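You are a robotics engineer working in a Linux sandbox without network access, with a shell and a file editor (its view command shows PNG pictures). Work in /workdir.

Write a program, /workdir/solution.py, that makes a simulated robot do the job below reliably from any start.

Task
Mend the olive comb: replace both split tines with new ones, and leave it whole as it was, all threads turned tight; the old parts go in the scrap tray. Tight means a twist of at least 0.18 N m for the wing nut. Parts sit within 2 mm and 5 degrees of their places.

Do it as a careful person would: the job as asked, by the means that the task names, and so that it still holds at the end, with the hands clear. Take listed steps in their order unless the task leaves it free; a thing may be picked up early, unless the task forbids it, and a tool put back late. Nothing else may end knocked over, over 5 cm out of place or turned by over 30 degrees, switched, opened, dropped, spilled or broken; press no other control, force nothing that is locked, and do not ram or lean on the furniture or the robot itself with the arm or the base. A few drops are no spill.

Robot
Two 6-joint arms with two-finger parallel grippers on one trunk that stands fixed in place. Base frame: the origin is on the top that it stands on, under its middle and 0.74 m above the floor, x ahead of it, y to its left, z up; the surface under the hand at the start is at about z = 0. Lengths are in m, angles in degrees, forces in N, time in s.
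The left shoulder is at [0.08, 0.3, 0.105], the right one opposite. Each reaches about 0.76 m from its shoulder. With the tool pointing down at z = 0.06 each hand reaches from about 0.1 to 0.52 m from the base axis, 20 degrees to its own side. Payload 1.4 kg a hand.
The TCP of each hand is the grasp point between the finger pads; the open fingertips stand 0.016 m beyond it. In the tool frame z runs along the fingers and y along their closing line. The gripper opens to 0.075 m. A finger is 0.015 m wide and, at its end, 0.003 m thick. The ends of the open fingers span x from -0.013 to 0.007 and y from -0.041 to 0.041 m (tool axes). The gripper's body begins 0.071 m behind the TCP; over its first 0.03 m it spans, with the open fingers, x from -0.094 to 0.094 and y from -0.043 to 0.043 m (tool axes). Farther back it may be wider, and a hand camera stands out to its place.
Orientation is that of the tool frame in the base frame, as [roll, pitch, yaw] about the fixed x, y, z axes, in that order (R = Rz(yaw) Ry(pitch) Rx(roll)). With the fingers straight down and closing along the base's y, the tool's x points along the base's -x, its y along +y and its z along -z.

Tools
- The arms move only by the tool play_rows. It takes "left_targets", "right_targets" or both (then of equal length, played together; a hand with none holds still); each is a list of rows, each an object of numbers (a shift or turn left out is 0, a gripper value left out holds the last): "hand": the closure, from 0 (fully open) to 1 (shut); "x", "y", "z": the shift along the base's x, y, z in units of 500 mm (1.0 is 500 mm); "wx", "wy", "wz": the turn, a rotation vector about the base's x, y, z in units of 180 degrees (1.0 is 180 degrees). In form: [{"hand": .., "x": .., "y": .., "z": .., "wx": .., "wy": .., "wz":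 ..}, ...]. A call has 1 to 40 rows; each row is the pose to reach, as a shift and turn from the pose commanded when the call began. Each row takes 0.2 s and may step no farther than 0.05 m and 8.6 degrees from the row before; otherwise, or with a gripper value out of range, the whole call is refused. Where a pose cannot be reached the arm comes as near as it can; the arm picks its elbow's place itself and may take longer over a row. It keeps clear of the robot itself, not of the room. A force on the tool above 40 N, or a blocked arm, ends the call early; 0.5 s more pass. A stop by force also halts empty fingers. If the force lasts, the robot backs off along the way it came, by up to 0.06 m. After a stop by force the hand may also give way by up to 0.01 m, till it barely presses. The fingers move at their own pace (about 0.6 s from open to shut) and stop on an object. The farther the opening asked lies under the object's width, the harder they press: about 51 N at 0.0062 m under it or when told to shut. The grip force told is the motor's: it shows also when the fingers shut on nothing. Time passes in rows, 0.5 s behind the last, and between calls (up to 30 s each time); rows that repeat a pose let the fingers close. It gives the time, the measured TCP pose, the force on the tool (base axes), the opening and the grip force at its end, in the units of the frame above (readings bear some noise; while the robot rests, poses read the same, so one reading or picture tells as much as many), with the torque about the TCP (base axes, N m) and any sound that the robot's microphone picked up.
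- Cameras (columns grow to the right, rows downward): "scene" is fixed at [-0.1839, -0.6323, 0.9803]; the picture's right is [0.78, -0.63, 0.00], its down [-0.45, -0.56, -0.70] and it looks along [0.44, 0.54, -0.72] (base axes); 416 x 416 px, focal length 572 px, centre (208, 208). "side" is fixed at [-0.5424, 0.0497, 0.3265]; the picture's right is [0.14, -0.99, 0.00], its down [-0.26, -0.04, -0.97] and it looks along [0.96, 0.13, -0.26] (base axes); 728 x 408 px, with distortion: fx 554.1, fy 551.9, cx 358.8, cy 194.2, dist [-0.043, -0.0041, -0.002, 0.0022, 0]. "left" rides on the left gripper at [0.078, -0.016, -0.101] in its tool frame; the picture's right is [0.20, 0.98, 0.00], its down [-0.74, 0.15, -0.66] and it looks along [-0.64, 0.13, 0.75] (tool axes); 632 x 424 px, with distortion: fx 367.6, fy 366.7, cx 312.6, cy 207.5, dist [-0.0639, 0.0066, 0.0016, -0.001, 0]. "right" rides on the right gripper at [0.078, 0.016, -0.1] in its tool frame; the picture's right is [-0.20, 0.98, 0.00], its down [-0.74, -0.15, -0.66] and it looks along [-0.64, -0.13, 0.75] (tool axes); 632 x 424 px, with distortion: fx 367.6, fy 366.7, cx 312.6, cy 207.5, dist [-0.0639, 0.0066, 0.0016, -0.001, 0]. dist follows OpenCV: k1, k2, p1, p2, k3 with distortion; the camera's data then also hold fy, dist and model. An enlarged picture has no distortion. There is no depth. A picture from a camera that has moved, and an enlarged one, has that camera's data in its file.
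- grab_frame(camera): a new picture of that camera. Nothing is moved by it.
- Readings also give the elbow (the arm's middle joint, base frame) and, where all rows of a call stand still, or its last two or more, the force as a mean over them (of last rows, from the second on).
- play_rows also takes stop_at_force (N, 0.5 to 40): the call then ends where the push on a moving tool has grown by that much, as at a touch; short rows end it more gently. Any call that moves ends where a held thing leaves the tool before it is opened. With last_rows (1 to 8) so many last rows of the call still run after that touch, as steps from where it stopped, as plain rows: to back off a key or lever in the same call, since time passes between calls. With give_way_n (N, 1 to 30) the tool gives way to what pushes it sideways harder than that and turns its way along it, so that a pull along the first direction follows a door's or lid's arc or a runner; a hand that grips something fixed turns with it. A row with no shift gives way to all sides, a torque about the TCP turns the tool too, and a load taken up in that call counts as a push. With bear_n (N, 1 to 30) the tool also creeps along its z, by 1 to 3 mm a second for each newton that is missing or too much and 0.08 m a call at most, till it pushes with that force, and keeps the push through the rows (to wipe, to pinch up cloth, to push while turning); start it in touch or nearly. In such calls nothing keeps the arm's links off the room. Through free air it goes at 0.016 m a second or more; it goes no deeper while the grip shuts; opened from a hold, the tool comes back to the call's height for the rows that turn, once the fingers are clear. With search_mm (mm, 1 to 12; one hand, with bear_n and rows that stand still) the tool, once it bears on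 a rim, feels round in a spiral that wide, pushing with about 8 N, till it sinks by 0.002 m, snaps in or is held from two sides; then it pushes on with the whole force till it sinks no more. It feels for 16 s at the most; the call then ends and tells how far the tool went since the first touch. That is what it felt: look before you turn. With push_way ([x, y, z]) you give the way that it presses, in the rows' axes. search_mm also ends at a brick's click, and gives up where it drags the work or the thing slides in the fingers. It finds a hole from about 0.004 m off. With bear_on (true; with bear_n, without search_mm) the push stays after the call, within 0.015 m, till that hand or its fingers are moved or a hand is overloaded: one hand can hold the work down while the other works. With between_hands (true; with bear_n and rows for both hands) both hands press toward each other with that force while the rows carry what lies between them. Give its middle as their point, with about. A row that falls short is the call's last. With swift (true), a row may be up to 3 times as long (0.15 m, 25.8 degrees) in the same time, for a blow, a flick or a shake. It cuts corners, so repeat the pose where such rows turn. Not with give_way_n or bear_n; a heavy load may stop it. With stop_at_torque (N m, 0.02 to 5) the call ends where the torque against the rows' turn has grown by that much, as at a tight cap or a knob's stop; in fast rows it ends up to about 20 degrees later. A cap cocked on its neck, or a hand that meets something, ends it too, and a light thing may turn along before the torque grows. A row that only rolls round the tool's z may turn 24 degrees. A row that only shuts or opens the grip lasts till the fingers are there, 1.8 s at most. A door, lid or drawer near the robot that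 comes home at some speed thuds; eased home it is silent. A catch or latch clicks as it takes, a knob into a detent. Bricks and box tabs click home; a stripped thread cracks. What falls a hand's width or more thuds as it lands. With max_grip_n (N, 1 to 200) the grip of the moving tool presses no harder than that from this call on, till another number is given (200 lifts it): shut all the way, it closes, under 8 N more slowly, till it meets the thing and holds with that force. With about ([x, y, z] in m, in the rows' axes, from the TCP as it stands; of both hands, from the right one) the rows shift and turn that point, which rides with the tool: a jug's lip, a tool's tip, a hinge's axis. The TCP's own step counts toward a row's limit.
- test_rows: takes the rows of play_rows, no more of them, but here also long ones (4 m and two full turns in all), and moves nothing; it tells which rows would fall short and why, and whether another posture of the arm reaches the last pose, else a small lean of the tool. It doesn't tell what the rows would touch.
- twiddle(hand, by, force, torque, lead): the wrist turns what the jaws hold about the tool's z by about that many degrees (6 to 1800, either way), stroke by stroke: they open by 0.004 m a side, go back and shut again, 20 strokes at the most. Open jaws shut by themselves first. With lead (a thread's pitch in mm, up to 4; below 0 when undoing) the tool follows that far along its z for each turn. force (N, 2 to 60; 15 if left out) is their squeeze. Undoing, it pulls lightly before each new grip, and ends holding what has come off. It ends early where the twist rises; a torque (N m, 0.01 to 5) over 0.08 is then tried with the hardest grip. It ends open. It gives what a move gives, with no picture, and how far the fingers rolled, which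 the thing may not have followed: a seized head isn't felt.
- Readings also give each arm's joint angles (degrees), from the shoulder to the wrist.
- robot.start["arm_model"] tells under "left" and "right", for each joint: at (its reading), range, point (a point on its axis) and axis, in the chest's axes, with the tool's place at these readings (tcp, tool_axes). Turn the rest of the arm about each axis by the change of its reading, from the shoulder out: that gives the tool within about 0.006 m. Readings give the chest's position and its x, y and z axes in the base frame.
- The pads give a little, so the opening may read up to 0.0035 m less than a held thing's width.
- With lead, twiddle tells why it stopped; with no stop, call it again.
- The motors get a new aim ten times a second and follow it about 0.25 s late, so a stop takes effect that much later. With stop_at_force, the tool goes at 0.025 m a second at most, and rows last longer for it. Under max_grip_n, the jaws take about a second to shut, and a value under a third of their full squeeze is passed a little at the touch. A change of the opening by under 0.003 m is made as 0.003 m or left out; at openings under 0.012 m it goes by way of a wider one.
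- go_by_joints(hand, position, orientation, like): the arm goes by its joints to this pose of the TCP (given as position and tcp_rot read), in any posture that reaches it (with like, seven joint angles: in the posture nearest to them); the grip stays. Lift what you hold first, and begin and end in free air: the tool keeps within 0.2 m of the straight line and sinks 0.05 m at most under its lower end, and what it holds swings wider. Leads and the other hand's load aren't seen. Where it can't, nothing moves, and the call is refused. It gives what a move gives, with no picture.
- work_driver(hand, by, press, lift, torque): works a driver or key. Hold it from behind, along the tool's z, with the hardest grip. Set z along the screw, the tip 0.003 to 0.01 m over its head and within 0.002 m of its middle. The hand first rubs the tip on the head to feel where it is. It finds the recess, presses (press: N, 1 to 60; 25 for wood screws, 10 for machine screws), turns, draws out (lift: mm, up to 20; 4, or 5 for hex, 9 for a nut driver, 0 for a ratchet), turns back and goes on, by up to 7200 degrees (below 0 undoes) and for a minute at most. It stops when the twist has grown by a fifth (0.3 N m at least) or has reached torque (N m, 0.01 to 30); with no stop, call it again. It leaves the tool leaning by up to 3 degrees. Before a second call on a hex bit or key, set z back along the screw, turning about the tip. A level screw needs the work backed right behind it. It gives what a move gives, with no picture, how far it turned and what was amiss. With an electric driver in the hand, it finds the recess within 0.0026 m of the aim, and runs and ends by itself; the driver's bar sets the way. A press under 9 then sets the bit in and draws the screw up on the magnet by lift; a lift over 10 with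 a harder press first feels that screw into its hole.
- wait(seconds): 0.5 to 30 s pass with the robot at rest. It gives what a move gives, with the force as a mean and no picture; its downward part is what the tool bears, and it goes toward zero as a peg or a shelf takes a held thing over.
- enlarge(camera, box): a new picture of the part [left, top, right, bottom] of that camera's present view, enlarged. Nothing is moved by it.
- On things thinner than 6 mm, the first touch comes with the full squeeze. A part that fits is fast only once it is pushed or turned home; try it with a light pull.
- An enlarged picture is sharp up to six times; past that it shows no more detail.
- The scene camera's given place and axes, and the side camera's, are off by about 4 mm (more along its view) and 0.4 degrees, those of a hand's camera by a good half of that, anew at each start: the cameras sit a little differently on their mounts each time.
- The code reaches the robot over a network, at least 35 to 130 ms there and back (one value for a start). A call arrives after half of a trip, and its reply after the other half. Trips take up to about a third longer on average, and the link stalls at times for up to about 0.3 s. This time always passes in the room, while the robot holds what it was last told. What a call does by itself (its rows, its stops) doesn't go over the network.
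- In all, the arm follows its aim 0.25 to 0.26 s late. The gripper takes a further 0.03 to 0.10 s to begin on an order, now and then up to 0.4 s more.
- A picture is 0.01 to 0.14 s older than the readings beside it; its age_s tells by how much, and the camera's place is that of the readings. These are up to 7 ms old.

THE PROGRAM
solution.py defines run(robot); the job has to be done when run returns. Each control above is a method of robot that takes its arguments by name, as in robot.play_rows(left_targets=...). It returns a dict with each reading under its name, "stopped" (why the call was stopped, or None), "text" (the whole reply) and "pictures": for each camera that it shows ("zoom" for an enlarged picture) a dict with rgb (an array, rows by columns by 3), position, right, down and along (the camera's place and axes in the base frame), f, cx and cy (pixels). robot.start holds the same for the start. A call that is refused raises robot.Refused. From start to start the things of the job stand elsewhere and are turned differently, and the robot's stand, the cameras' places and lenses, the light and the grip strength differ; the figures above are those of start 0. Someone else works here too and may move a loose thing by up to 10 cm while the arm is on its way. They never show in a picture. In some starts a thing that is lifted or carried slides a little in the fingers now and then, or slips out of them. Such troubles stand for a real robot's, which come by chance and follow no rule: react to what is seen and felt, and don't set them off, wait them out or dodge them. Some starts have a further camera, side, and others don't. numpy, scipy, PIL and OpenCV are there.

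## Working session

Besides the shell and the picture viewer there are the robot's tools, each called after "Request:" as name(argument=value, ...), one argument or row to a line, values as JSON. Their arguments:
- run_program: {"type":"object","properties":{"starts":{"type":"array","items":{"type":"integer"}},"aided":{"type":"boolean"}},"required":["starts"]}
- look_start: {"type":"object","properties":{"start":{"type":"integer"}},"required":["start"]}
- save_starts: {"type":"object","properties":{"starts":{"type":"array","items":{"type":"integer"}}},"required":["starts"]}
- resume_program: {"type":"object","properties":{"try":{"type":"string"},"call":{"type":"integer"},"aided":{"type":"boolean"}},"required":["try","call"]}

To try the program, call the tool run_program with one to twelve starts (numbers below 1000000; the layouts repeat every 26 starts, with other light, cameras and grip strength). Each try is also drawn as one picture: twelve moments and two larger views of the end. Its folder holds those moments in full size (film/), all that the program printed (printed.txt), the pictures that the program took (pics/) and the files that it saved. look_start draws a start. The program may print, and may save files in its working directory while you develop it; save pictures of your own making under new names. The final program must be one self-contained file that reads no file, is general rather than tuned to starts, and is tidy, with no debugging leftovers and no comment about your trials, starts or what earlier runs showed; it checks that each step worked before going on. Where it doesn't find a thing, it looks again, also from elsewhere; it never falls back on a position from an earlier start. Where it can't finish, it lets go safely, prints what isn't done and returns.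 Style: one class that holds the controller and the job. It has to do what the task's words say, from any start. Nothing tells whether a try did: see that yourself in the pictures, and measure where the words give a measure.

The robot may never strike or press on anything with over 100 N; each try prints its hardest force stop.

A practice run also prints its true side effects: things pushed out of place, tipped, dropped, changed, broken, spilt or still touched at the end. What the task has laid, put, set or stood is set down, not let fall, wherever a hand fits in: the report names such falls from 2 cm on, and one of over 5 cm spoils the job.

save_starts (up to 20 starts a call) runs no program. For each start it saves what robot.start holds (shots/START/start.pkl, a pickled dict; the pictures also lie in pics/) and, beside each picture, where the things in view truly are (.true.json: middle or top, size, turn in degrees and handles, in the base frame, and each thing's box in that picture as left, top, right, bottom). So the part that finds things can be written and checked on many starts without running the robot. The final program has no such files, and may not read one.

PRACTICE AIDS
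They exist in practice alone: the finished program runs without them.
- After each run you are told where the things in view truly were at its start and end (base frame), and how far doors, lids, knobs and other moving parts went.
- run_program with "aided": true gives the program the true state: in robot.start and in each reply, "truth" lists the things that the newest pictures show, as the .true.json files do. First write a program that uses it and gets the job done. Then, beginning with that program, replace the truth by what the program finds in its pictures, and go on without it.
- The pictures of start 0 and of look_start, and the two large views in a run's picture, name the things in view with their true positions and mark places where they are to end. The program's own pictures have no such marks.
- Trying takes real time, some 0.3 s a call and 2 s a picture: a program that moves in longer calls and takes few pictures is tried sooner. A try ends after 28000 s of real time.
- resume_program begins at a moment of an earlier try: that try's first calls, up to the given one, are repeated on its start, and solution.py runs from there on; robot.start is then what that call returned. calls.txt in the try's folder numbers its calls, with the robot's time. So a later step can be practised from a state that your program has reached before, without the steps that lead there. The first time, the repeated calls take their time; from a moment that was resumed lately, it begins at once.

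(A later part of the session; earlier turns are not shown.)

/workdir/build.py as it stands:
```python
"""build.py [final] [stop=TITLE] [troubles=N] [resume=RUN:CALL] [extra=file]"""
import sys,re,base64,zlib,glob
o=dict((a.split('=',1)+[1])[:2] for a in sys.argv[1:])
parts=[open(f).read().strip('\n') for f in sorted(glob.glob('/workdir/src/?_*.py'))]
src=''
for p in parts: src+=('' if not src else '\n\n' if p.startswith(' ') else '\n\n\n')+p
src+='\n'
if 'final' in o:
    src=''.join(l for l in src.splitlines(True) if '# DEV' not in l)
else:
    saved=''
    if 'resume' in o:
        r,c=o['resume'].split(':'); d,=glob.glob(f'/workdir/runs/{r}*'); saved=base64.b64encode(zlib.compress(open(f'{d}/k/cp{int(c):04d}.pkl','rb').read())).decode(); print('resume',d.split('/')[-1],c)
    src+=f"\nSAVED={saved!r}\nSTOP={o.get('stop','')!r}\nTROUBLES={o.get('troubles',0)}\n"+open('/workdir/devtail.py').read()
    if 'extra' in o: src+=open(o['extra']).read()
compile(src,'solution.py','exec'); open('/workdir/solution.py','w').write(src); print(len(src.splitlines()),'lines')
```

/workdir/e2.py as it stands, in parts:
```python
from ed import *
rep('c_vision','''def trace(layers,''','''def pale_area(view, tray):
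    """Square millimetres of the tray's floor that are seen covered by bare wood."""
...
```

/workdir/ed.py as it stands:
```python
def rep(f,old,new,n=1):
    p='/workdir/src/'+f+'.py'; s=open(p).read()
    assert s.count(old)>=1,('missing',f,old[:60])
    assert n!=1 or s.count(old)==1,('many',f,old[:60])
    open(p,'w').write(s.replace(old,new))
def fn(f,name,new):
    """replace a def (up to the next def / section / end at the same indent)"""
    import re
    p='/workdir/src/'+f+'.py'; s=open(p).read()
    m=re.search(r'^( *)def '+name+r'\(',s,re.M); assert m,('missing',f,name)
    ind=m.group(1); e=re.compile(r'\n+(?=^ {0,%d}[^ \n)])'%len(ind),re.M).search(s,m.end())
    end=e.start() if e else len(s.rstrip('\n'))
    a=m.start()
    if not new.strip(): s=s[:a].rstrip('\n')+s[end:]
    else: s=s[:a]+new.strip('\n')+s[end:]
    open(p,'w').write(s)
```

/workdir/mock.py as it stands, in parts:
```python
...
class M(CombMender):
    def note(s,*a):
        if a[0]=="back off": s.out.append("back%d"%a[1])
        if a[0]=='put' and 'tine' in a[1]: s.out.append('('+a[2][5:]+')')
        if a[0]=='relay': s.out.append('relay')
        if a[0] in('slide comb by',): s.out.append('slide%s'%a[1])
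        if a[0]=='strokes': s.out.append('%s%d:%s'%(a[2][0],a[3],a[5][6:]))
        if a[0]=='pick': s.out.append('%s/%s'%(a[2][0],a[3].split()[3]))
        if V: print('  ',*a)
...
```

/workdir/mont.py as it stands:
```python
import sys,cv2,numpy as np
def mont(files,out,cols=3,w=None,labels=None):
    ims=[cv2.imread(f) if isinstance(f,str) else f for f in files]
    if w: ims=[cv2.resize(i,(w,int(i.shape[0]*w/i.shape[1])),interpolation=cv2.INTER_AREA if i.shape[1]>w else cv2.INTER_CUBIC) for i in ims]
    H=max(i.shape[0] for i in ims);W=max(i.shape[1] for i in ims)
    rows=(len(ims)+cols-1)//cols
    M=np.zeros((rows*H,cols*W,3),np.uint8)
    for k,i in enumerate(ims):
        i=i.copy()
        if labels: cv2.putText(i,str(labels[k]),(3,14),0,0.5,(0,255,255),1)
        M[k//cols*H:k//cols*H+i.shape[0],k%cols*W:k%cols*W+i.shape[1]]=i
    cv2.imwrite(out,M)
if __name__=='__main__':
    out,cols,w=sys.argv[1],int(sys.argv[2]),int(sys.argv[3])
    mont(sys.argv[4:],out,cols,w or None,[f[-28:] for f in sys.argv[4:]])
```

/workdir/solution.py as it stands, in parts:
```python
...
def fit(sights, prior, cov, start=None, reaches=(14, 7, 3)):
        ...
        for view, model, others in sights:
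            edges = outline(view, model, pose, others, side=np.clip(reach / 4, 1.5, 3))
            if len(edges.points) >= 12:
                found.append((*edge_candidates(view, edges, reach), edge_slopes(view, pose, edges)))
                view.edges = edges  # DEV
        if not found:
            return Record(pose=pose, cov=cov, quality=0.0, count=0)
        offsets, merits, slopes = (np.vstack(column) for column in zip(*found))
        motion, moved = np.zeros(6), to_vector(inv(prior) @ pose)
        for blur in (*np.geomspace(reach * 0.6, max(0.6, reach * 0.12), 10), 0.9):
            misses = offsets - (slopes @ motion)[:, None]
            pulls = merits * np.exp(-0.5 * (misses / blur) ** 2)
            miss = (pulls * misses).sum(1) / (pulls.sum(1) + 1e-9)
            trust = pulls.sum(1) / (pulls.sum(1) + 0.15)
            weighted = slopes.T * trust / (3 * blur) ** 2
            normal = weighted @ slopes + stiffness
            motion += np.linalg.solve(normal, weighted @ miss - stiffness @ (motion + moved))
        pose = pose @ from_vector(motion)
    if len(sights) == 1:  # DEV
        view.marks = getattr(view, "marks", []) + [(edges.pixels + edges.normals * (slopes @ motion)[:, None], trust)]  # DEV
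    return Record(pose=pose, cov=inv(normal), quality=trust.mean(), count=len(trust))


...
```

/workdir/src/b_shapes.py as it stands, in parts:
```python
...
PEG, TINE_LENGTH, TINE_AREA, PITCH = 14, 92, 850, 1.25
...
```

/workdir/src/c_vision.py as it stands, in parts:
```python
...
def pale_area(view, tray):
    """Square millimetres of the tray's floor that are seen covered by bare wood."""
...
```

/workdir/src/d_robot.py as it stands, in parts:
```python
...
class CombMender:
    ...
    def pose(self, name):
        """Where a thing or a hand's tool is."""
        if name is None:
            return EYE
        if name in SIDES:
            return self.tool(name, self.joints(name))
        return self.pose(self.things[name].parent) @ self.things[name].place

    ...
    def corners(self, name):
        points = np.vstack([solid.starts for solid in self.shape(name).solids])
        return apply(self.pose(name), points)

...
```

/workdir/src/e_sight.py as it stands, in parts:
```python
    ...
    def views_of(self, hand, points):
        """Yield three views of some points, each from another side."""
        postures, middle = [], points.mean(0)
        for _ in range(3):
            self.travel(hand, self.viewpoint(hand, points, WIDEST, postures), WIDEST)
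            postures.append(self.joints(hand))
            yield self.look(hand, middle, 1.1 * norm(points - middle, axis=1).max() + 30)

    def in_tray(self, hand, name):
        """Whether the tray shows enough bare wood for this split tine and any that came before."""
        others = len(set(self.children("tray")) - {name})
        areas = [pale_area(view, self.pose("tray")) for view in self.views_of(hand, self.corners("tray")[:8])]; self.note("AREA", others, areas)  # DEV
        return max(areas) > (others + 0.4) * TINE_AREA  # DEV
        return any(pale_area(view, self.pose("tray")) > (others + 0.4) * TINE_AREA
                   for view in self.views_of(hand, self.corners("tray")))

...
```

```bash
cd /workdir && python3 - <<'E'
from ed import *
rep('c_vision','motion, moved = np.zeros(6)','motion, drift = np.zeros(6)')
rep('c_vision','(motion + moved)','(motion + drift)')
E
python3 build.py final && cp solution.py final_040.py && cp -r src src_040
```

```text
2382 lines
```

Request:
run_program(
  starts=[308,310,311,312,313,314,315,316,317,318,319,320],
)

```text
start 308: the program ran to its end; ended at 934 s after 650 calls; force stops 0; side effects: none; picture: runs/040_start308/film.png
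truly, at the start (base frame, m): olive comb middle [0.265, 0.159, 0.026], turned -178.0 degrees; tine middle [0.383, 0.162, 0.058], turned -178.0 degrees; tine middle [0.594, 0.417, 0.054], turned -135.0 degrees; tine middle [0.335, 0.161, 0.058], turned -178.0 degrees; tine middle [0.311, 0.16, 0.058], turned -178.0 degrees; tine middle [0.559, 0.382, 0.054], turned -135.0 degrees; tine middle [0.263, 0.159, 0.058], turned -178.0 degrees; keeper bar middle [0.323, 0.161, 0.036], turned -178.0 degrees; wing nut middle [0.428, 0.163, 0.053], turned -178.0 degrees; wing nut middle [0.218, 0.158, 0.053], turned -178.0 degrees; split tine middle [0.359, 0.161, 0.058], turned -178.0 degrees; split tine middle [0.287, 0.16, 0.058], turned -178.0 degrees; scrap tray top [0.178, -0.125, 0.004], turned -136.0 degrees; scrap tray middle [0.178, -0.125, 0.014], turned -136.0 degrees; leaflet middle [0.593, 0.039, 0.133], turned -142.0 degrees
truly, at the end (base frame, m): olive comb middle [0.29, 0.164, 0.026], turned 177.0 degrees; tine middle [0.408, 0.157, 0.058], turned 174.0 degrees; tine middle [0.312, 0.162, 0.058], turned 161.0 degrees; tine middle [0.36, 0.16, 0.058], turned 178.0 degrees; tine middle [0.336, 0.161, 0.058], turned 176.0 degrees; tine middle [0.384, 0.159, 0.058], turned 119.0 degrees; tine middle [0.288, 0.164, 0.058], turned 166.0 degrees; keeper bar middle [0.348, 0.16, 0.036], turned 177.0 degrees; wing nut middle [0.453, 0.155, 0.053], turned -115.0 degrees; wing nut middle [0.243, 0.166, 0.053], turned 130.0 degrees; split tine middle [0.142, -0.097, 0.01], turned 113.0 degrees; split tine middle [0.182, -0.106, 0.01], turned 97.0 degrees; scrap tray top [0.178, -0.125, 0.004], turned -136.0 degrees; scrap tray middle [0.178, -0.125, 0.014],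 turned -136.0 degrees
The comb is mended.

start 310: the program ran to its end; ended at 798 s after 574 calls; force stops 0; side effects: none; picture: runs/040_start310/film.png
truly, at the start (base frame, m): olive comb middle [0.272, 0.194, 0.026], turned -101.0 degrees; tine middle [0.295, 0.31, 0.058], turned -101.0 degrees; tine middle [0.594, 0.417, 0.054], turned -135.0 degrees; tine middle [0.286, 0.263, 0.058], turned -101.0 degrees; tine middle [0.281, 0.239, 0.058], turned -101.0 degrees; tine middle [0.559, 0.382, 0.054], turned -135.0 degrees; tine middle [0.272, 0.192, 0.058], turned -101.0 degrees; keeper bar middle [0.284, 0.251, 0.036], turned -101.0 degrees; wing nut middle [0.304, 0.354, 0.053], turned -101.0 degrees; wing nut middle [0.263, 0.148, 0.053], turned -101.0 degrees; split tine middle [0.291, 0.286, 0.058], turned -101.0 degrees; split tine middle [0.277, 0.216, 0.058], turned -101.0 degrees; scrap tray top [0.203, -0.137, 0.004], turned -136.0 degrees; scrap tray middle [0.203, -0.137, 0.014], turned -136.0 degrees; leaflet middle [0.587, 0.087, 0.133], turned -122.0 degrees
truly, at the end (base frame, m): olive comb middle [0.265, 0.196, 0.026], turned -101.0 degrees; tine middle [0.288, 0.311, 0.058], turned -101.0 degrees; tine middle [0.27, 0.217, 0.058], turned -155.0 degrees; tine middle [0.279, 0.264, 0.058], turned -101.0 degrees; tine middle [0.274, 0.241, 0.058], turned -98.0 degrees; tine middle [0.283, 0.288, 0.058], turned -162.0 degrees; tine middle [0.265, 0.194, 0.058], turned -100.0 degrees; keeper bar middle [0.277, 0.252, 0.036], turned -101.0 degrees; wing nut middle [0.297, 0.355, 0.053], turned -45.0 degrees; wing nut middle [0.256, 0.15, 0.052], turned -44.0 degrees; split tine middle [0.199, -0.153,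 0.01], turned -97.0 degrees; split tine middle [0.181, -0.116, 0.01], turned -57.0 degrees; scrap tray top [0.203, -0.137, 0.004], turned -136.0 degrees; scrap tray middle [0.203, -0.137, 0.014], turned -136.0 degrees
The comb is mended.

start 311: the program ran to its end; ended at 951 s after 737 calls; force stops 0; side effects: none; picture: runs/040_start311/film.png
truly, at the start (base frame, m): olive comb middle [0.333, 0.246, 0.026], turned -169.0 degrees; tine middle [0.449, 0.268, 0.058], turned -169.0 degrees; tine middle [0.594, 0.417, 0.054], turned -135.0 degrees; tine middle [0.402, 0.259, 0.058], turned -169.0 degrees; tine middle [0.378, 0.254, 0.058], turned -169.0 degrees; tine middle [0.559, 0.382, 0.054], turned -135.0 degrees; tine middle [0.331, 0.245, 0.058], turned -169.0 degrees; keeper bar middle [0.39, 0.257, 0.036], turned -169.0 degrees; wing nut middle [0.493, 0.276, 0.053], turned -169.0 degrees; wing nut middle [0.287, 0.237, 0.053], turned -169.0 degrees; split tine middle [0.425, 0.263, 0.058], turned -169.0 degrees; split tine middle [0.355, 0.25, 0.058], turned -169.0 degrees; scrap tray top [0.168, -0.094, 0.004], turned -149.0 degrees; scrap tray middle [0.168, -0.094, 0.014], turned -149.0 degrees; leaflet middle [0.541, -0.021, 0.133], turned -138.0 degrees
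truly, at the end (base frame, m): olive comb middle [0.336, 0.245, 0.026], turned -169.0 degrees; tine middle [0.452, 0.268, 0.058], turned -156.0 degrees; tine middle [0.428, 0.263, 0.058], turned 148.0 degrees; tine middle [0.404, 0.258, 0.058], turned -163.0 degrees; tine middle [0.381, 0.254, 0.058], turned -167.0 degrees; tine middle [0.358, 0.249, 0.058], turned 145.0 degrees; tine middle [0.334, 0.244, 0.058], turned -155.0 degrees; keeper bar middle [0.393, 0.256, 0.036], turned -168.0 degrees; wing nut middle [0.495, 0.277, 0.053], turned -87.0 degrees; wing nut middle [0.289, 0.236, 0.053], turned 169.0 degrees; split tine middle [0.147, -0.053, 0.01], turned -1.0 degrees; split tine middle [0.168, -0.09, 0.01], turned -36.0 degrees; scrap tray top [0.168, -0.094, 0.004], turned -149.0 degrees; scrap tray middle [0.168, -0.094, 0.014], turned -149.0 degrees; leaflet middle [0.541, -0.021, 0.133], turned -138.0 degrees
Trouble: the bar is held up on its way down
Trouble: the bar is held up on its way down
Trouble: the bar is held up on its way down
Trouble: the bar is held up on its way down
Trouble: the bar is held up on its way down
Trouble: the bar is held up on its way down
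The comb is mended.

start 312: the program ran to its end; ended at 884 s after 621 calls; force stops 0; side effects: none; picture: runs/040_start312/film.png
truly, at the start (base frame, m): olive comb middle [0.341, 0.258, 0.026], turned -140.0 degrees; tine middle [0.431, 0.334, 0.058], turned -140.0 degrees; tine middle [0.594, 0.417, 0.054], turned -135.0 degrees; tine middle [0.394, 0.303, 0.058], turned -140.0 degrees; tine middle [0.376, 0.288, 0.058], turned -140.0 degrees; tine middle [0.559, 0.382, 0.054], turned -135.0 degrees; tine middle [0.339, 0.257, 0.058], turned -140.0 degrees; keeper bar middle [0.385, 0.295, 0.036], turned -140.0 degrees; wing nut middle [0.466, 0.363, 0.053], turned -140.0 degrees; wing nut middle [0.304, 0.228, 0.053], turned -140.0 degrees; split tine middle [0.413, 0.318, 0.058], turned -140.0 degrees; split tine middle [0.358, 0.272, 0.058], turned -140.0 degrees; scrap tray top [0.163, -0.101, 0.004], turned -162.0 degrees; leaflet middle [0.505, 0.054, 0.133], turned -150.0 degrees; scrap tray middle [0.163, -0.101, 0.014], turned -162.0 degrees
truly, at the end (base frame, m): olive comb middle [0.332, 0.261, 0.026], turned -143.0 degrees; tine middle [0.426, 0.332, 0.058], turned -143.0 degrees; tine middle [0.35, 0.274, 0.058], turned -159.0 degrees; tine middle [0.388, 0.303, 0.058], turned -144.0 degrees; tine middle [0.369, 0.289, 0.058], turned -142.0 degrees; tine middle [0.407, 0.318, 0.058], turned 141.0 degrees; tine middle [0.331, 0.26, 0.058], turned -143.0 degrees; keeper bar middle [0.379, 0.296, 0.036], turned -143.0 degrees; wing nut middle [0.462, 0.359, 0.053], turned -31.0 degrees; wing nut middle [0.295, 0.233, 0.052], turned 130.0 degrees; split tine middle [0.17, -0.131, 0.01], turned 92.0 degrees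; split tine middle [0.165, -0.095, 0.01], turned 91.0 degrees; scrap tray top [0.163, -0.101, 0.004], turned -162.0 degrees; scrap tray middle [0.163, -0.101, 0.014], turned -162.0 degrees; leaflet middle [0.505, 0.054, 0.133], turned -150.0 degrees
The comb is mended.

start 313: the program ran to its end; ended at 1025 s after 732 calls; force stops 0; side effects: none; picture: runs/040_start313/film.png
truly, at the start (base frame, m): olive comb middle [0.219, 0.046, 0.026], turned -128.0 degrees; tine middle [0.292, 0.139, 0.058], turned -128.0 degrees; tine middle [0.225, 0.315, 0.054], turned -90.0 degrees; tine middle [0.262, 0.101, 0.058], turned -128.0 degrees; tine middle [0.248, 0.082, 0.058], turned -128.0 degrees; tine middle [0.225, 0.265, 0.054], turned -90.0 degrees; tine middle [0.218, 0.045, 0.058], turned -128.0 degrees; keeper bar middle [0.255, 0.092, 0.036], turned -128.0 degrees; wing nut middle [0.32, 0.174, 0.053], turned -128.0 degrees; wing nut middle [0.19, 0.009, 0.053], turned -128.0 degrees; split tine middle [0.277, 0.12, 0.058], turned -128.0 degrees; split tine middle [0.233, 0.064, 0.058], turned -128.0 degrees; scrap tray top [0.24, -0.379, 0.004], turned -72.0 degrees; scrap tray middle [0.24, -0.379, 0.014], turned -72.0 degrees; leaflet middle [0.526, -0.059, 0.133], turned -94.0 degrees
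truly, at the end (base frame, m): olive comb middle [0.215, 0.047, 0.026], turned -127.0 degrees; tine middle [0.287, 0.141, 0.058], turned -129.0 degrees; tine middle [0.272, 0.122, 0.058], turned -82.0 degrees; tine middle [0.258, 0.103, 0.058], turned -124.0 degrees; tine middle [0.243, 0.083, 0.058], turned -123.0 degrees; tine middle [0.229, 0.064, 0.058], turned -142.0 degrees; tine middle [0.214, 0.045, 0.058], turned -124.0 degrees; keeper bar middle [0.251, 0.093, 0.036], turned -127.0 degrees; wing nut middle [0.314, 0.177, 0.053], turned 85.0 degrees; wing nut middle [0.187, 0.009, 0.053], turned -122.0 degrees; split tine middle [0.234, -0.379, 0.01], turned -23.0 degrees; split tine middle [0.23, -0.388, 0.02], turned -146.0 degrees; scrap tray top [0.24, -0.38, 0.004], turned -72.0 degrees; scrap tray middle [0.24, -0.38, 0.014], turned -72.0 degrees
Trouble: the tine 5 is not where it was
Trouble: cannot get over the first nut
Trouble: cannot get over the first nut
Trouble: cannot get over the first nut
Trouble: cannot get over the first nut
Trouble: cannot get over the first nut
Trouble: cannot get over the first nut
Trouble: cannot get over the first nut
Trouble: cannot get over the first nut
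Trouble: cannot get over the first nut
Not done: tighten the first nut, and all that follows.

start 314: the program ran to its end; ended at 984 s after 710 calls; force stops 0; side effects: none; picture: runs/040_start314/film.png
truly, at the start (base frame, m): olive comb middle [0.416, -0.003, 0.026], turned -94.0 degrees; tine middle [0.425, 0.115, 0.058], turned -94.0 degrees; tine middle [0.275, 0.165, 0.054], turned -90.0 degrees; tine middle [0.421, 0.067, 0.058], turned -94.0 degrees; tine middle [0.419, 0.043, 0.058], turned -94.0 degrees; tine middle [0.275, 0.115, 0.054], turned -90.0 degrees; tine middle [0.416, -0.005, 0.058], turned -94.0 degrees; keeper bar middle [0.42, 0.055, 0.036], turned -94.0 degrees; wing nut middle [0.428, 0.159, 0.053], turned -94.0 degrees; wing nut middle [0.412, -0.05, 0.053], turned -94.0 degrees; split tine middle [0.423, 0.091, 0.058], turned -94.0 degrees; split tine middle [0.417, 0.019, 0.058], turned -94.0 degrees; scrap tray top [0.193, -0.506, 0.004], turned -97.0 degrees; leaflet middle [0.598, -0.147, 0.133], turned -96.0 degrees; scrap tray middle [0.193, -0.506, 0.014], turned -97.0 degrees
truly, at the end (base frame, m): olive comb middle [0.41, -0.006, 0.026], turned -94.0 degrees; tine middle [0.418, 0.111, 0.058], turned -95.0 degrees; tine middle [0.412, 0.016, 0.058], turned -79.0 degrees; tine middle [0.414, 0.064, 0.058], turned -83.0 degrees; tine middle [0.413, 0.04, 0.058], turned -101.0 degrees; tine middle [0.416, 0.088, 0.058], turned -49.0 degrees; tine middle [0.41, -0.008, 0.058], turned -112.0 degrees; keeper bar middle [0.414, 0.052, 0.036], turned -94.0 degrees; wing nut middle [0.42, 0.156, 0.053], turned 101.0 degrees; wing nut middle [0.407, -0.053, 0.052], turned -161.0 degrees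; split tine middle [0.181, -0.471, 0.01], turned 97.0 degrees; split tine middle [0.192, -0.499, 0.01], turned -105.0 degrees; scrap tray top [0.193, -0.506, 0.004], turned -97.0 degrees; scrap tray middle [0.193, -0.506, 0.014], turned -97.0 degrees; leaflet middle [0.598, -0.147, 0.133], turned -96.0 degrees
Trouble: the left arm fell short: stopped in row 6 (left hand): the held thing left the tool; the commanded pose is now the measured one
Trouble: the tine 2 is not where it was
Trouble: the right arm comes too near the robot's body
The comb is mended.

start 315: the program ran to its end; ended at 790 s after 564 calls; force stops 0; side effects: none; picture: runs/040_start315/film.png
truly, at the start (base frame, m): olive comb middle [0.321, 0.122, 0.026], turned -159.0 degrees; tine middle [0.43, 0.165, 0.058], turned -159.0 degrees; tine middle [0.523, 0.346, 0.054], turned -135.0 degrees; tine middle [0.386, 0.147, 0.058], turned -159.0 degrees; tine middle [0.363, 0.138, 0.058], turned -159.0 degrees; tine middle [0.488, 0.311, 0.054], turned -135.0 degrees; tine middle [0.319, 0.121, 0.058], turned -159.0 degrees; keeper bar middle [0.375, 0.143, 0.036], turned -159.0 degrees; wing nut middle [0.472, 0.181, 0.053], turned -159.0 degrees; wing nut middle [0.277, 0.104, 0.053], turned -159.0 degrees; split tine middle [0.408, 0.156, 0.058], turned -159.0 degrees; split tine middle [0.341, 0.13, 0.058], turned -159.0 degrees; scrap tray top [0.142, -0.107, 0.004], turned -134.0 degrees; scrap tray middle [0.142, -0.107, 0.014], turned -134.0 degrees; leaflet middle [0.545, -0.081, 0.133], turned -130.0 degrees
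truly, at the end (base frame, m): olive comb middle [0.324, 0.123, 0.026], turned -161.0 degrees; tine middle [0.436, 0.162, 0.058], turned -159.0 degrees; tine middle [0.345, 0.13, 0.058], turned 154.0 degrees; tine middle [0.391, 0.146, 0.058], turned -164.0 degrees; tine middle [0.368, 0.138, 0.058], turned -149.0 degrees; tine middle [0.413, 0.154, 0.058], turned 173.0 degrees; tine middle [0.323, 0.122, 0.058], turned -147.0 degrees; keeper bar middle [0.379, 0.142, 0.036], turned -161.0 degrees; wing nut middle [0.478, 0.176, 0.053], turned 172.0 degrees; wing nut middle [0.28, 0.107, 0.053], turned -37.0 degrees; split tine middle [0.181, -0.147, 0.01], turned -56.0 degrees; split tine middle [0.15, -0.113, 0.01], turned 93.0 degrees; scrap tray top [0.142, -0.107, 0.004], turned -134.0 degrees; scrap tray middle [0.142, -0.107, 0.014], turned -134.0 degrees; leaflet middle [0.545, -0.081, 0.133], turned -130.0 degrees
The comb is mended.

start 316: the program ran to its end; ended at 985 s after 707 calls; force stops 0; side effects: none; picture: runs/040_start316/film.png
truly, at the start (base frame, m): olive comb middle [0.329, 0.002, 0.026], turned -93.0 degrees; tine middle [0.336, 0.119, 0.058], turned -93.0 degrees; tine middle [0.275, 0.265, 0.054], turned -90.0 degrees; tine middle [0.333, 0.072, 0.058], turned -93.0 degrees; tine middle [0.331, 0.048, 0.058], turned -93.0 degrees; tine middle [0.275, 0.215, 0.054], turned -90.0 degrees; tine middle [0.329, 0.0, 0.058], turned -93.0 degrees; keeper bar middle [0.332, 0.06, 0.036], turned -93.0 degrees; wing nut middle [0.338, 0.164, 0.053], turned -93.0 degrees; wing nut middle [0.326, -0.045, 0.053], turned -93.0 degrees; split tine middle [0.334, 0.096, 0.058], turned -93.0 degrees; split tine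 middle [0.33, 0.024, 0.058], turned -93.0 degrees; scrap tray top [0.35, -0.386, 0.004], turned -85.0 degrees; scrap tray middle [0.35, -0.386, 0.014], turned -85.0 degrees; leaflet middle [0.554, -0.053, 0.133], turned -102.0 degrees
truly, at the end (base frame, m): olive comb middle [0.331, 0.001, 0.026], turned -97.0 degrees; tine middle [0.345, 0.118, 0.058], turned -94.0 degrees; tine middle [0.342, 0.094, 0.058], turned -111.0 degrees; tine middle [0.34, 0.07, 0.058], turned -95.0 degrees; tine middle [0.337, 0.046, 0.058], turned -94.0 degrees; tine middle [0.334, 0.022, 0.058], turned -97.0 degrees; tine middle [0.331, -0.002, 0.058], turned -93.0 degrees; keeper bar middle [0.339, 0.058, 0.036], turned 83.0 degrees; wing nut middle [0.351, 0.162, 0.053], turned 43.0 degrees; wing nut middle [0.325, -0.046, 0.053], turned -170.0 degrees; split tine middle [0.312, -0.391, 0.01], turned 11.0 degrees; split tine middle [0.352, -0.385, 0.01], turned 161.0 degrees; scrap tray top [0.35, -0.386, 0.004], turned -85.0 degrees; scrap tray middle [0.35, -0.386, 0.014], turned -85.0 degrees
Trouble: the left arm fell short: stopped in row 8 (left hand): the held thing left the tool; the commanded pose is now the measured one
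Trouble: the left hand cannot get into place
The comb is mended.

start 317: the program ran to its end; ended at 885 s after 630 calls; force stops 0; side effects: none; picture: runs/040_start317/film.png
truly, at the start (base frame, m): olive comb middle [0.236, 0.16, 0.026], turned -167.0 degrees; tine middle [0.351, 0.187, 0.058], turned -167.0 degrees; tine middle [0.559, 0.382, 0.054], turned -135.0 degrees; tine middle [0.304, 0.176, 0.058], turned -167.0 degrees; tine middle [0.281, 0.17, 0.058], turned -167.0 degrees; tine middle [0.523, 0.346, 0.054], turned -135.0 degrees; tine middle [0.234, 0.159, 0.058], turned -167.0 degrees; keeper bar middle [0.293, 0.173, 0.036], turned -167.0 degrees; wing nut middle [0.395, 0.197, 0.053], turned -167.0 degrees; wing nut middle [0.191, 0.149, 0.053], turned -167.0 degrees; split tine middle [0.328, 0.181, 0.058], turned -167.0 degrees; split tine middle [0.258, 0.165, 0.058], turned -167.0 degrees; scrap tray top [0.266, -0.13, 0.004], turned -143.0 degrees; scrap tray middle [0.266, -0.13, 0.014], turned -143.0 degrees; leaflet middle [0.608, 0.015, 0.133], turned -133.0 degrees
truly, at the end (base frame, m): olive comb middle [0.239, 0.169, 0.026], turned -166.0 degrees; tine middle [0.354, 0.197, 0.058], turned -165.0 degrees; tine middle [0.26, 0.174, 0.058], turned 132.0 degrees; tine middle [0.307, 0.186, 0.058], turned -169.0 degrees; tine middle [0.284, 0.18, 0.058], turned -168.0 degrees; tine middle [0.33, 0.191, 0.058], turned 145.0 degrees; tine middle [0.237, 0.168, 0.058], turned -167.0 degrees; keeper bar middle [0.296, 0.183, 0.036], turned -166.0 degrees; wing nut middle [0.397, 0.208, 0.054], turned 47.0 degrees; wing nut middle [0.193, 0.158, 0.052], turned -86.0 degrees; split tine middle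 [0.273, -0.129, 0.01], turned -96.0 degrees; split tine middle [0.233, -0.085, 0.01], turned -48.0 degrees; scrap tray top [0.266, -0.13, 0.004], turned -143.0 degrees; scrap tray middle [0.266, -0.13, 0.014], turned -143.0 degrees
The comb is mended.

start 318: the program ran to its end; ended at 877 s after 615 calls; force stops 0; side effects: none; picture: runs/040_start318/film.png
truly, at the start (base frame, m): olive comb middle [0.403, -0.051, 0.026], turned -21.0 degrees; tine middle [0.293, -0.009, 0.058], turned -21.0 degrees; tine middle [0.135, -0.025, 0.054], turned 0.0 degrees; tine middle [0.338, -0.026, 0.058], turned -21.0 degrees; tine middle [0.36, -0.035, 0.058], turned -21.0 degrees; tine middle [0.185, -0.025, 0.054], turned 0.0 degrees; tine middle [0.405, -0.052, 0.058], turned -21.0 degrees; keeper bar middle [0.349, -0.03, 0.036], turned -21.0 degrees; wing nut middle [0.251, 0.008, 0.053], turned -21.0 degrees; wing nut middle [0.447, -0.068, 0.053], turned -21.0 degrees; split tine middle [0.316, -0.017, 0.058], turned -21.0 degrees; split tine middle [0.383, -0.043, 0.058], turned -21.0 degrees; scrap tray top [0.717, -0.124, 0.004], turned 1.0 degrees; leaflet middle [0.584, 0.258, 0.133], turned 2.0 degrees; scrap tray middle [0.717, -0.124, 0.014], turned 1.0 degrees
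truly, at the end (base frame, m): olive comb middle [0.403, -0.055, 0.026], turned -19.0 degrees; tine middle [0.292, -0.017, 0.058], turned -22.0 degrees; tine middle [0.315, -0.024, 0.058], turned -4.0 degrees; tine middle [0.337, -0.032, 0.058], turned -21.0 degrees; tine middle [0.36, -0.04, 0.058], turned -2.0 degrees; tine middle [0.383, -0.047, 0.058], turned -22.0 degrees; tine middle [0.406, -0.055, 0.058], turned 26.0 degrees; keeper bar middle [0.349, -0.036, 0.036], turned -19.0 degrees; wing nut middle [0.249, -0.002, 0.053], turned 152.0 degrees; wing nut middle [0.448, -0.07, 0.052], turned -39.0 degrees; split tine middle [0.724, -0.073, 0.01], turned 85.0 degrees; split tine middle [0.718, -0.143, 0.01], turned -57.0 degrees; scrap tray top [0.717, -0.124, 0.004], turned 1.0 degrees; leaflet middle [0.584, 0.258, 0.133], turned 2.0 degrees
The comb is mended.

start 319: the program ran to its end; ended at 878 s after 614 calls; force stops 0; side effects: none; picture: runs/040_start319/film.png
truly, at the start (base frame, m): olive comb middle [0.236, 0.238, 0.026], turned -120.0 degrees; tine middle [0.295, 0.34, 0.058], turned -120.0 degrees; tine middle [0.225, 0.615, 0.054], turned -90.0 degrees; tine middle [0.271, 0.299, 0.058], turned -120.0 degrees; tine middle [0.259, 0.278, 0.058], turned -120.0 degrees; tine middle [0.225, 0.565, 0.054], turned -90.0 degrees; tine middle [0.235, 0.236, 0.058], turned -120.0 degrees; keeper bar middle [0.265, 0.288, 0.036], turned -120.0 degrees; wing nut middle [0.318, 0.379, 0.053], turned -120.0 degrees; wing nut middle [0.212, 0.197, 0.053], turned -120.0 degrees; split tine middle [0.283, 0.319, 0.058], turned -120.0 degrees; split tine middle [0.247, 0.257, 0.058], turned -120.0 degrees; scrap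 tray top [0.193, -0.039, 0.004], turned -91.0 degrees; leaflet middle [0.526, 0.344, 0.133], turned -93.0 degrees; scrap tray middle [0.193, -0.039, 0.014], turned -91.0 degrees
truly, at the end (base frame, m): olive comb middle [0.243, 0.238, 0.026], turned -120.0 degrees; tine middle [0.302, 0.34, 0.058], turned -121.0 degrees; tine middle [0.29, 0.319, 0.058], turned 165.0 degrees; tine middle [0.278, 0.298, 0.058], turned -121.0 degrees; tine middle [0.266, 0.277, 0.058], turned -124.0 degrees; tine middle [0.254, 0.257, 0.058], turned 175.0 degrees; tine middle [0.242, 0.236, 0.058], turned -123.0 degrees; keeper bar middle [0.272, 0.288, 0.036], turned -121.0 degrees; wing nut middle [0.325, 0.379, 0.053], turned -153.0 degrees; wing nut middle [0.219, 0.197, 0.053], turned 60.0 degrees; split tine middle [0.195, -0.08, 0.01], turned -95.0 degrees; split tine middle [0.194, -0.036, 0.01], turned -49.0 degrees; scrap tray top [0.193, -0.039, 0.004], turned -91.0 degrees; scrap tray middle [0.193, -0.039, 0.014], turned -91.0 degrees
The comb is mended.

start 320: the program ran to its end; ended at 967 s after 716 calls; force stops 0; side effects: none; picture: runs/040_start320/film.png
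truly, at the start (base frame, m): olive comb middle [0.363, 0.114, 0.026], turned -154.0 degrees; tine middle [0.469, 0.165, 0.058], turned -154.0 degrees; tine middle [0.594, 0.417, 0.054], turned -135.0 degrees; tine middle [0.426, 0.144, 0.058], turned -154.0 degrees; tine middle [0.404, 0.134, 0.058], turned -154.0 degrees; tine middle [0.559, 0.382, 0.054], turned -135.0 degrees; tine middle [0.361, 0.113, 0.058], turned -154.0 degrees; keeper bar middle [0.415, 0.139, 0.036], turned -154.0 degrees; wing nut middle [0.51, 0.185, 0.053], turned -154.0 degrees; wing nut middle [0.32, 0.094, 0.053], turned -154.0 degrees; split tine middle [0.447, 0.155, 0.058], turned -154.0 degrees; split tine middle [0.382, 0.124, 0.058], turned -154.0 degrees; scrap tray top [0.195, -0.143, 0.004], turned -129.0 degrees; scrap tray middle [0.195, -0.143, 0.014], turned -129.0 degrees; leaflet middle [0.609, 0.044, 0.133], turned -141.0 degrees
truly, at the end (base frame, m): olive comb middle [0.364, 0.118, 0.026], turned -153.0 degrees; tine middle [0.469, 0.172, 0.058], turned -154.0 degrees; tine middle [0.448, 0.161, 0.058], turned 175.0 degrees; tine middle [0.426, 0.15, 0.058], turned -149.0 degrees; tine middle [0.405, 0.139, 0.058], turned -146.0 degrees; tine middle [0.384, 0.128, 0.058], turned 162.0 degrees; tine middle [0.363, 0.117, 0.058], turned -154.0 degrees; keeper bar middle [0.416, 0.145, 0.036], turned -152.0 degrees; wing nut middle [0.509, 0.193, 0.053], turned -89.0 degrees; wing nut middle [0.322, 0.097, 0.053], turned 150.0 degrees; split tine middle [0.193, -0.14, 0.01], turned 98.0 degrees; split tine middle [0.153, -0.101, 0.01], turned 118.0 degrees; scrap tray top [0.195, -0.143, 0.004], turned -129.0 degrees; scrap tray middle [0.195, -0.143, 0.014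], turned -129.0 degrees
Trouble: the left arm comes too near the robot's body
Trouble: the tine 5 is not where it was
Trouble: the left camera cannot be brought to look
Trouble: the left camera cannot be brought to look
The comb is mended.
```

```bash
cd /workdir; ls runs/040_start313 | head; ls runs/040_start313/pics | wc -l; ls runs/040_start313/pics | tail -4; tail -5 runs/040_start313/calls.txt | cut -c1-300; cat runs/040_start313/pics/$(ls runs/040_start313/pics | grep json | tail -1) | cut -c1-500; cat devtail.py; df -h /workdir | tail -1
```

```text
calls.txt
film
film.png
pics
printed.txt
solution.py
438
779_zoom.json
779_zoom.png
781_zoom.json
781_zoom.png
728 1019.5 s play_rows
729 1019.7 s enlarge
730 1020.8 s play_rows
731 1022.5 s play_rows
732 1024.7 s play_rows
{"position": [0.333, 0.2891, 0.1597], "right": [0.9903, -0.103, -0.0934], "down": [0.0253, -0.527, 0.8495], "along": [-0.1368, -0.8436, -0.5193], "f": 338.1, "cx": 311.0, "cy": 207.2, "age_s": 0.023}

import pickle, os, time, base64, zlib, traceback
class Counted:
    def __init__(s, robot, n):
        s.robot, s.n, s.start, s.Refused, s.t, s.last, s.log = robot, n, robot.start, robot.Refused, robot.start["time_s"], None, []
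    def __getattr__(s, k):
        def call(**a):
            s.n += 1
            r = s.last = getattr(s.robot, k)(**a); s.t = r.get("time_s", s.t)
            s.log.append((s.n, k, a, {q: v for q, v in r.items() if q != "pictures"}))
            if r.get("stopped") or any(w in r.get("text", "") for w in ("leant", "sound", "thud", "out of reach", "left the")):
                s.dev.note("TEXT", r.get("stopped"), r["text"][:200].replace("\n", " | "))
            return r
        return call
class Dev(CombMender):
    KEEP = ("things", "arms", "lenses", "whites", "orange", "split", "lost", "home", "leaflet_doubt", "free_space", "rng")
    def __init__(s, robot):
        s.logf = open("log.txt", "w"); os.makedirs("k", exist_ok=True); s.view = None; s.skip = None; s.cpu = time.process_time()
        np.set_printoptions(precision=2, suppress=True, linewidth=200)
        saved = pickle.loads(zlib.decompress(base64.b64decode(SAVED))) if SAVED else None
        robot = Counted(robot, saved["n"] if saved else 0); robot.dev = s
        if saved:
            now = robot.start; robot.start = dict(now, pictures=saved["lenses"])
        CombMender.__init__(s, robot)
        if saved:
            for k, t in saved["things"].items():
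                t.__dict__.update(dict(s.things[k].__dict__, **t.__dict__))
                pass
            for h, a in saved["arms"].items(): a.__dict__.update(dict(s.arms[h].__dict__, **a.__dict__))
            saved["lost"] = dict.fromkeys(saved["lost"]) if isinstance(saved["lost"], set) else saved["lost"]; saved["troubles"] = 0
            s.skip = saved.pop("title"); saved.pop("n"); s.__dict__.update(saved)
    def note(s, *a):
        print("%d %.0f" % (s.robot.n, s.robot.t), *a, file=s.logf, flush=True)
    def tamper(s,hand,seat,trim): return seat
    def flush(s):
        v = s.view
        if v is not None:
            im = np.clip(v.image[..., ::-1], 0, 255).astype(np.uint8)
            for P, w in getattr(v, "marks", [])[-2:]:
                for p, t in zip(P * 16, w):
                    cv2.circle(im, (int(p[0]), int(p[1])), 14, (255, 255, 0) if t > .4 else (255, 0, 255), -1, cv2.LINE_AA, 4)
            cv2.imwrite("k/%04d.jpg" % v.n, im)
    def keep(s, view):
        s.flush(); s.view = view; view.n = s.robot.n
        pic = s.robot.last["pictures"]["zoom"]
        pickle.dump(dict(things=s.things, arms=s.arms, state={k: v for k, v in s.state.items() if k != "pictures"}, camera=view.camera, white=view.white, truth=s.robot.last.get("truth"),
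                         pic=dict(pic, rgb=cv2.imencode(".jpg", pic["rgb"], [1, 97, cv2.IMWRITE_JPEG_SAMPLING_FACTOR, cv2.IMWRITE_JPEG_SAMPLING_FACTOR_444])[1])), open("k/%04d.pkl" % view.n, "wb"))
    def checkpoint(s, title):
        if s.skip:
            if s.skip != title:
                return True
            s.skip = None
        s.note("=====", title, "cpu %.0f" % (time.process_time() - s.cpu))
        d = {k: v for k, v in s.__dict__.items() if k not in ("robot", "state", "logf", "view", "skip", "cpu")}
        d["lenses"] = {k: dict(v, rgb=v["rgb"] * 0) for k, v in s.lenses.items()}
        pickle.dump(dict(d, title=title, n=s.robot.n), open("k/cp%04d.pkl" % s.robot.n, "wb"))
        if STOP and title.startswith(STOP):
            raise KeyboardInterrupt
    def trouble(s):
        s.note("TROUBLE", traceback.format_exc().strip().split("\n")[-1], [l.split()[-1] for l in traceback.format_exc().split("\n") if ", in " in l])
        s.troubles = getattr(s, "troubles", 0) + 1
        if s.troubles > TROUBLES:
            raise KeyboardInterrupt
def run(robot):
    m = Dev(robot)
    try:
        m.mend()
    except KeyboardInterrupt:
        print("stopped for study")
    except Exception:
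        m.note(traceback.format_exc()); print(traceback.format_exc()[-300:])
    m.note("===== end"); m.flush(); pickle.dump(m.robot.log, open("calls.pkl", "wb"))
/dev/vda        252G   12G   70G  14% /
```

```bash
cd /workdir && python3 mont.py v/a.png 4 400 $(ls runs/040_start313/pics/*.png | tail -12); python3 - <<'E'
from ed import *
rep('e_sight','''        areas = [pale_area(view, self.pose("tray")) for view in self.views_of(hand, self.corners("tray")[:8])]; self.note("AREA", others, areas)  # DEV
        return max(areas) > (others + 0.4) * TINE_AREA  # DEV
''','''        pale_area = lambda *a: (lambda v: self.note("AREA", others, v) or v)(globals()["pale_area"](*a))  # DEV
''')
E
python3 build.py troubles=25
```

```text
2490 lines
```

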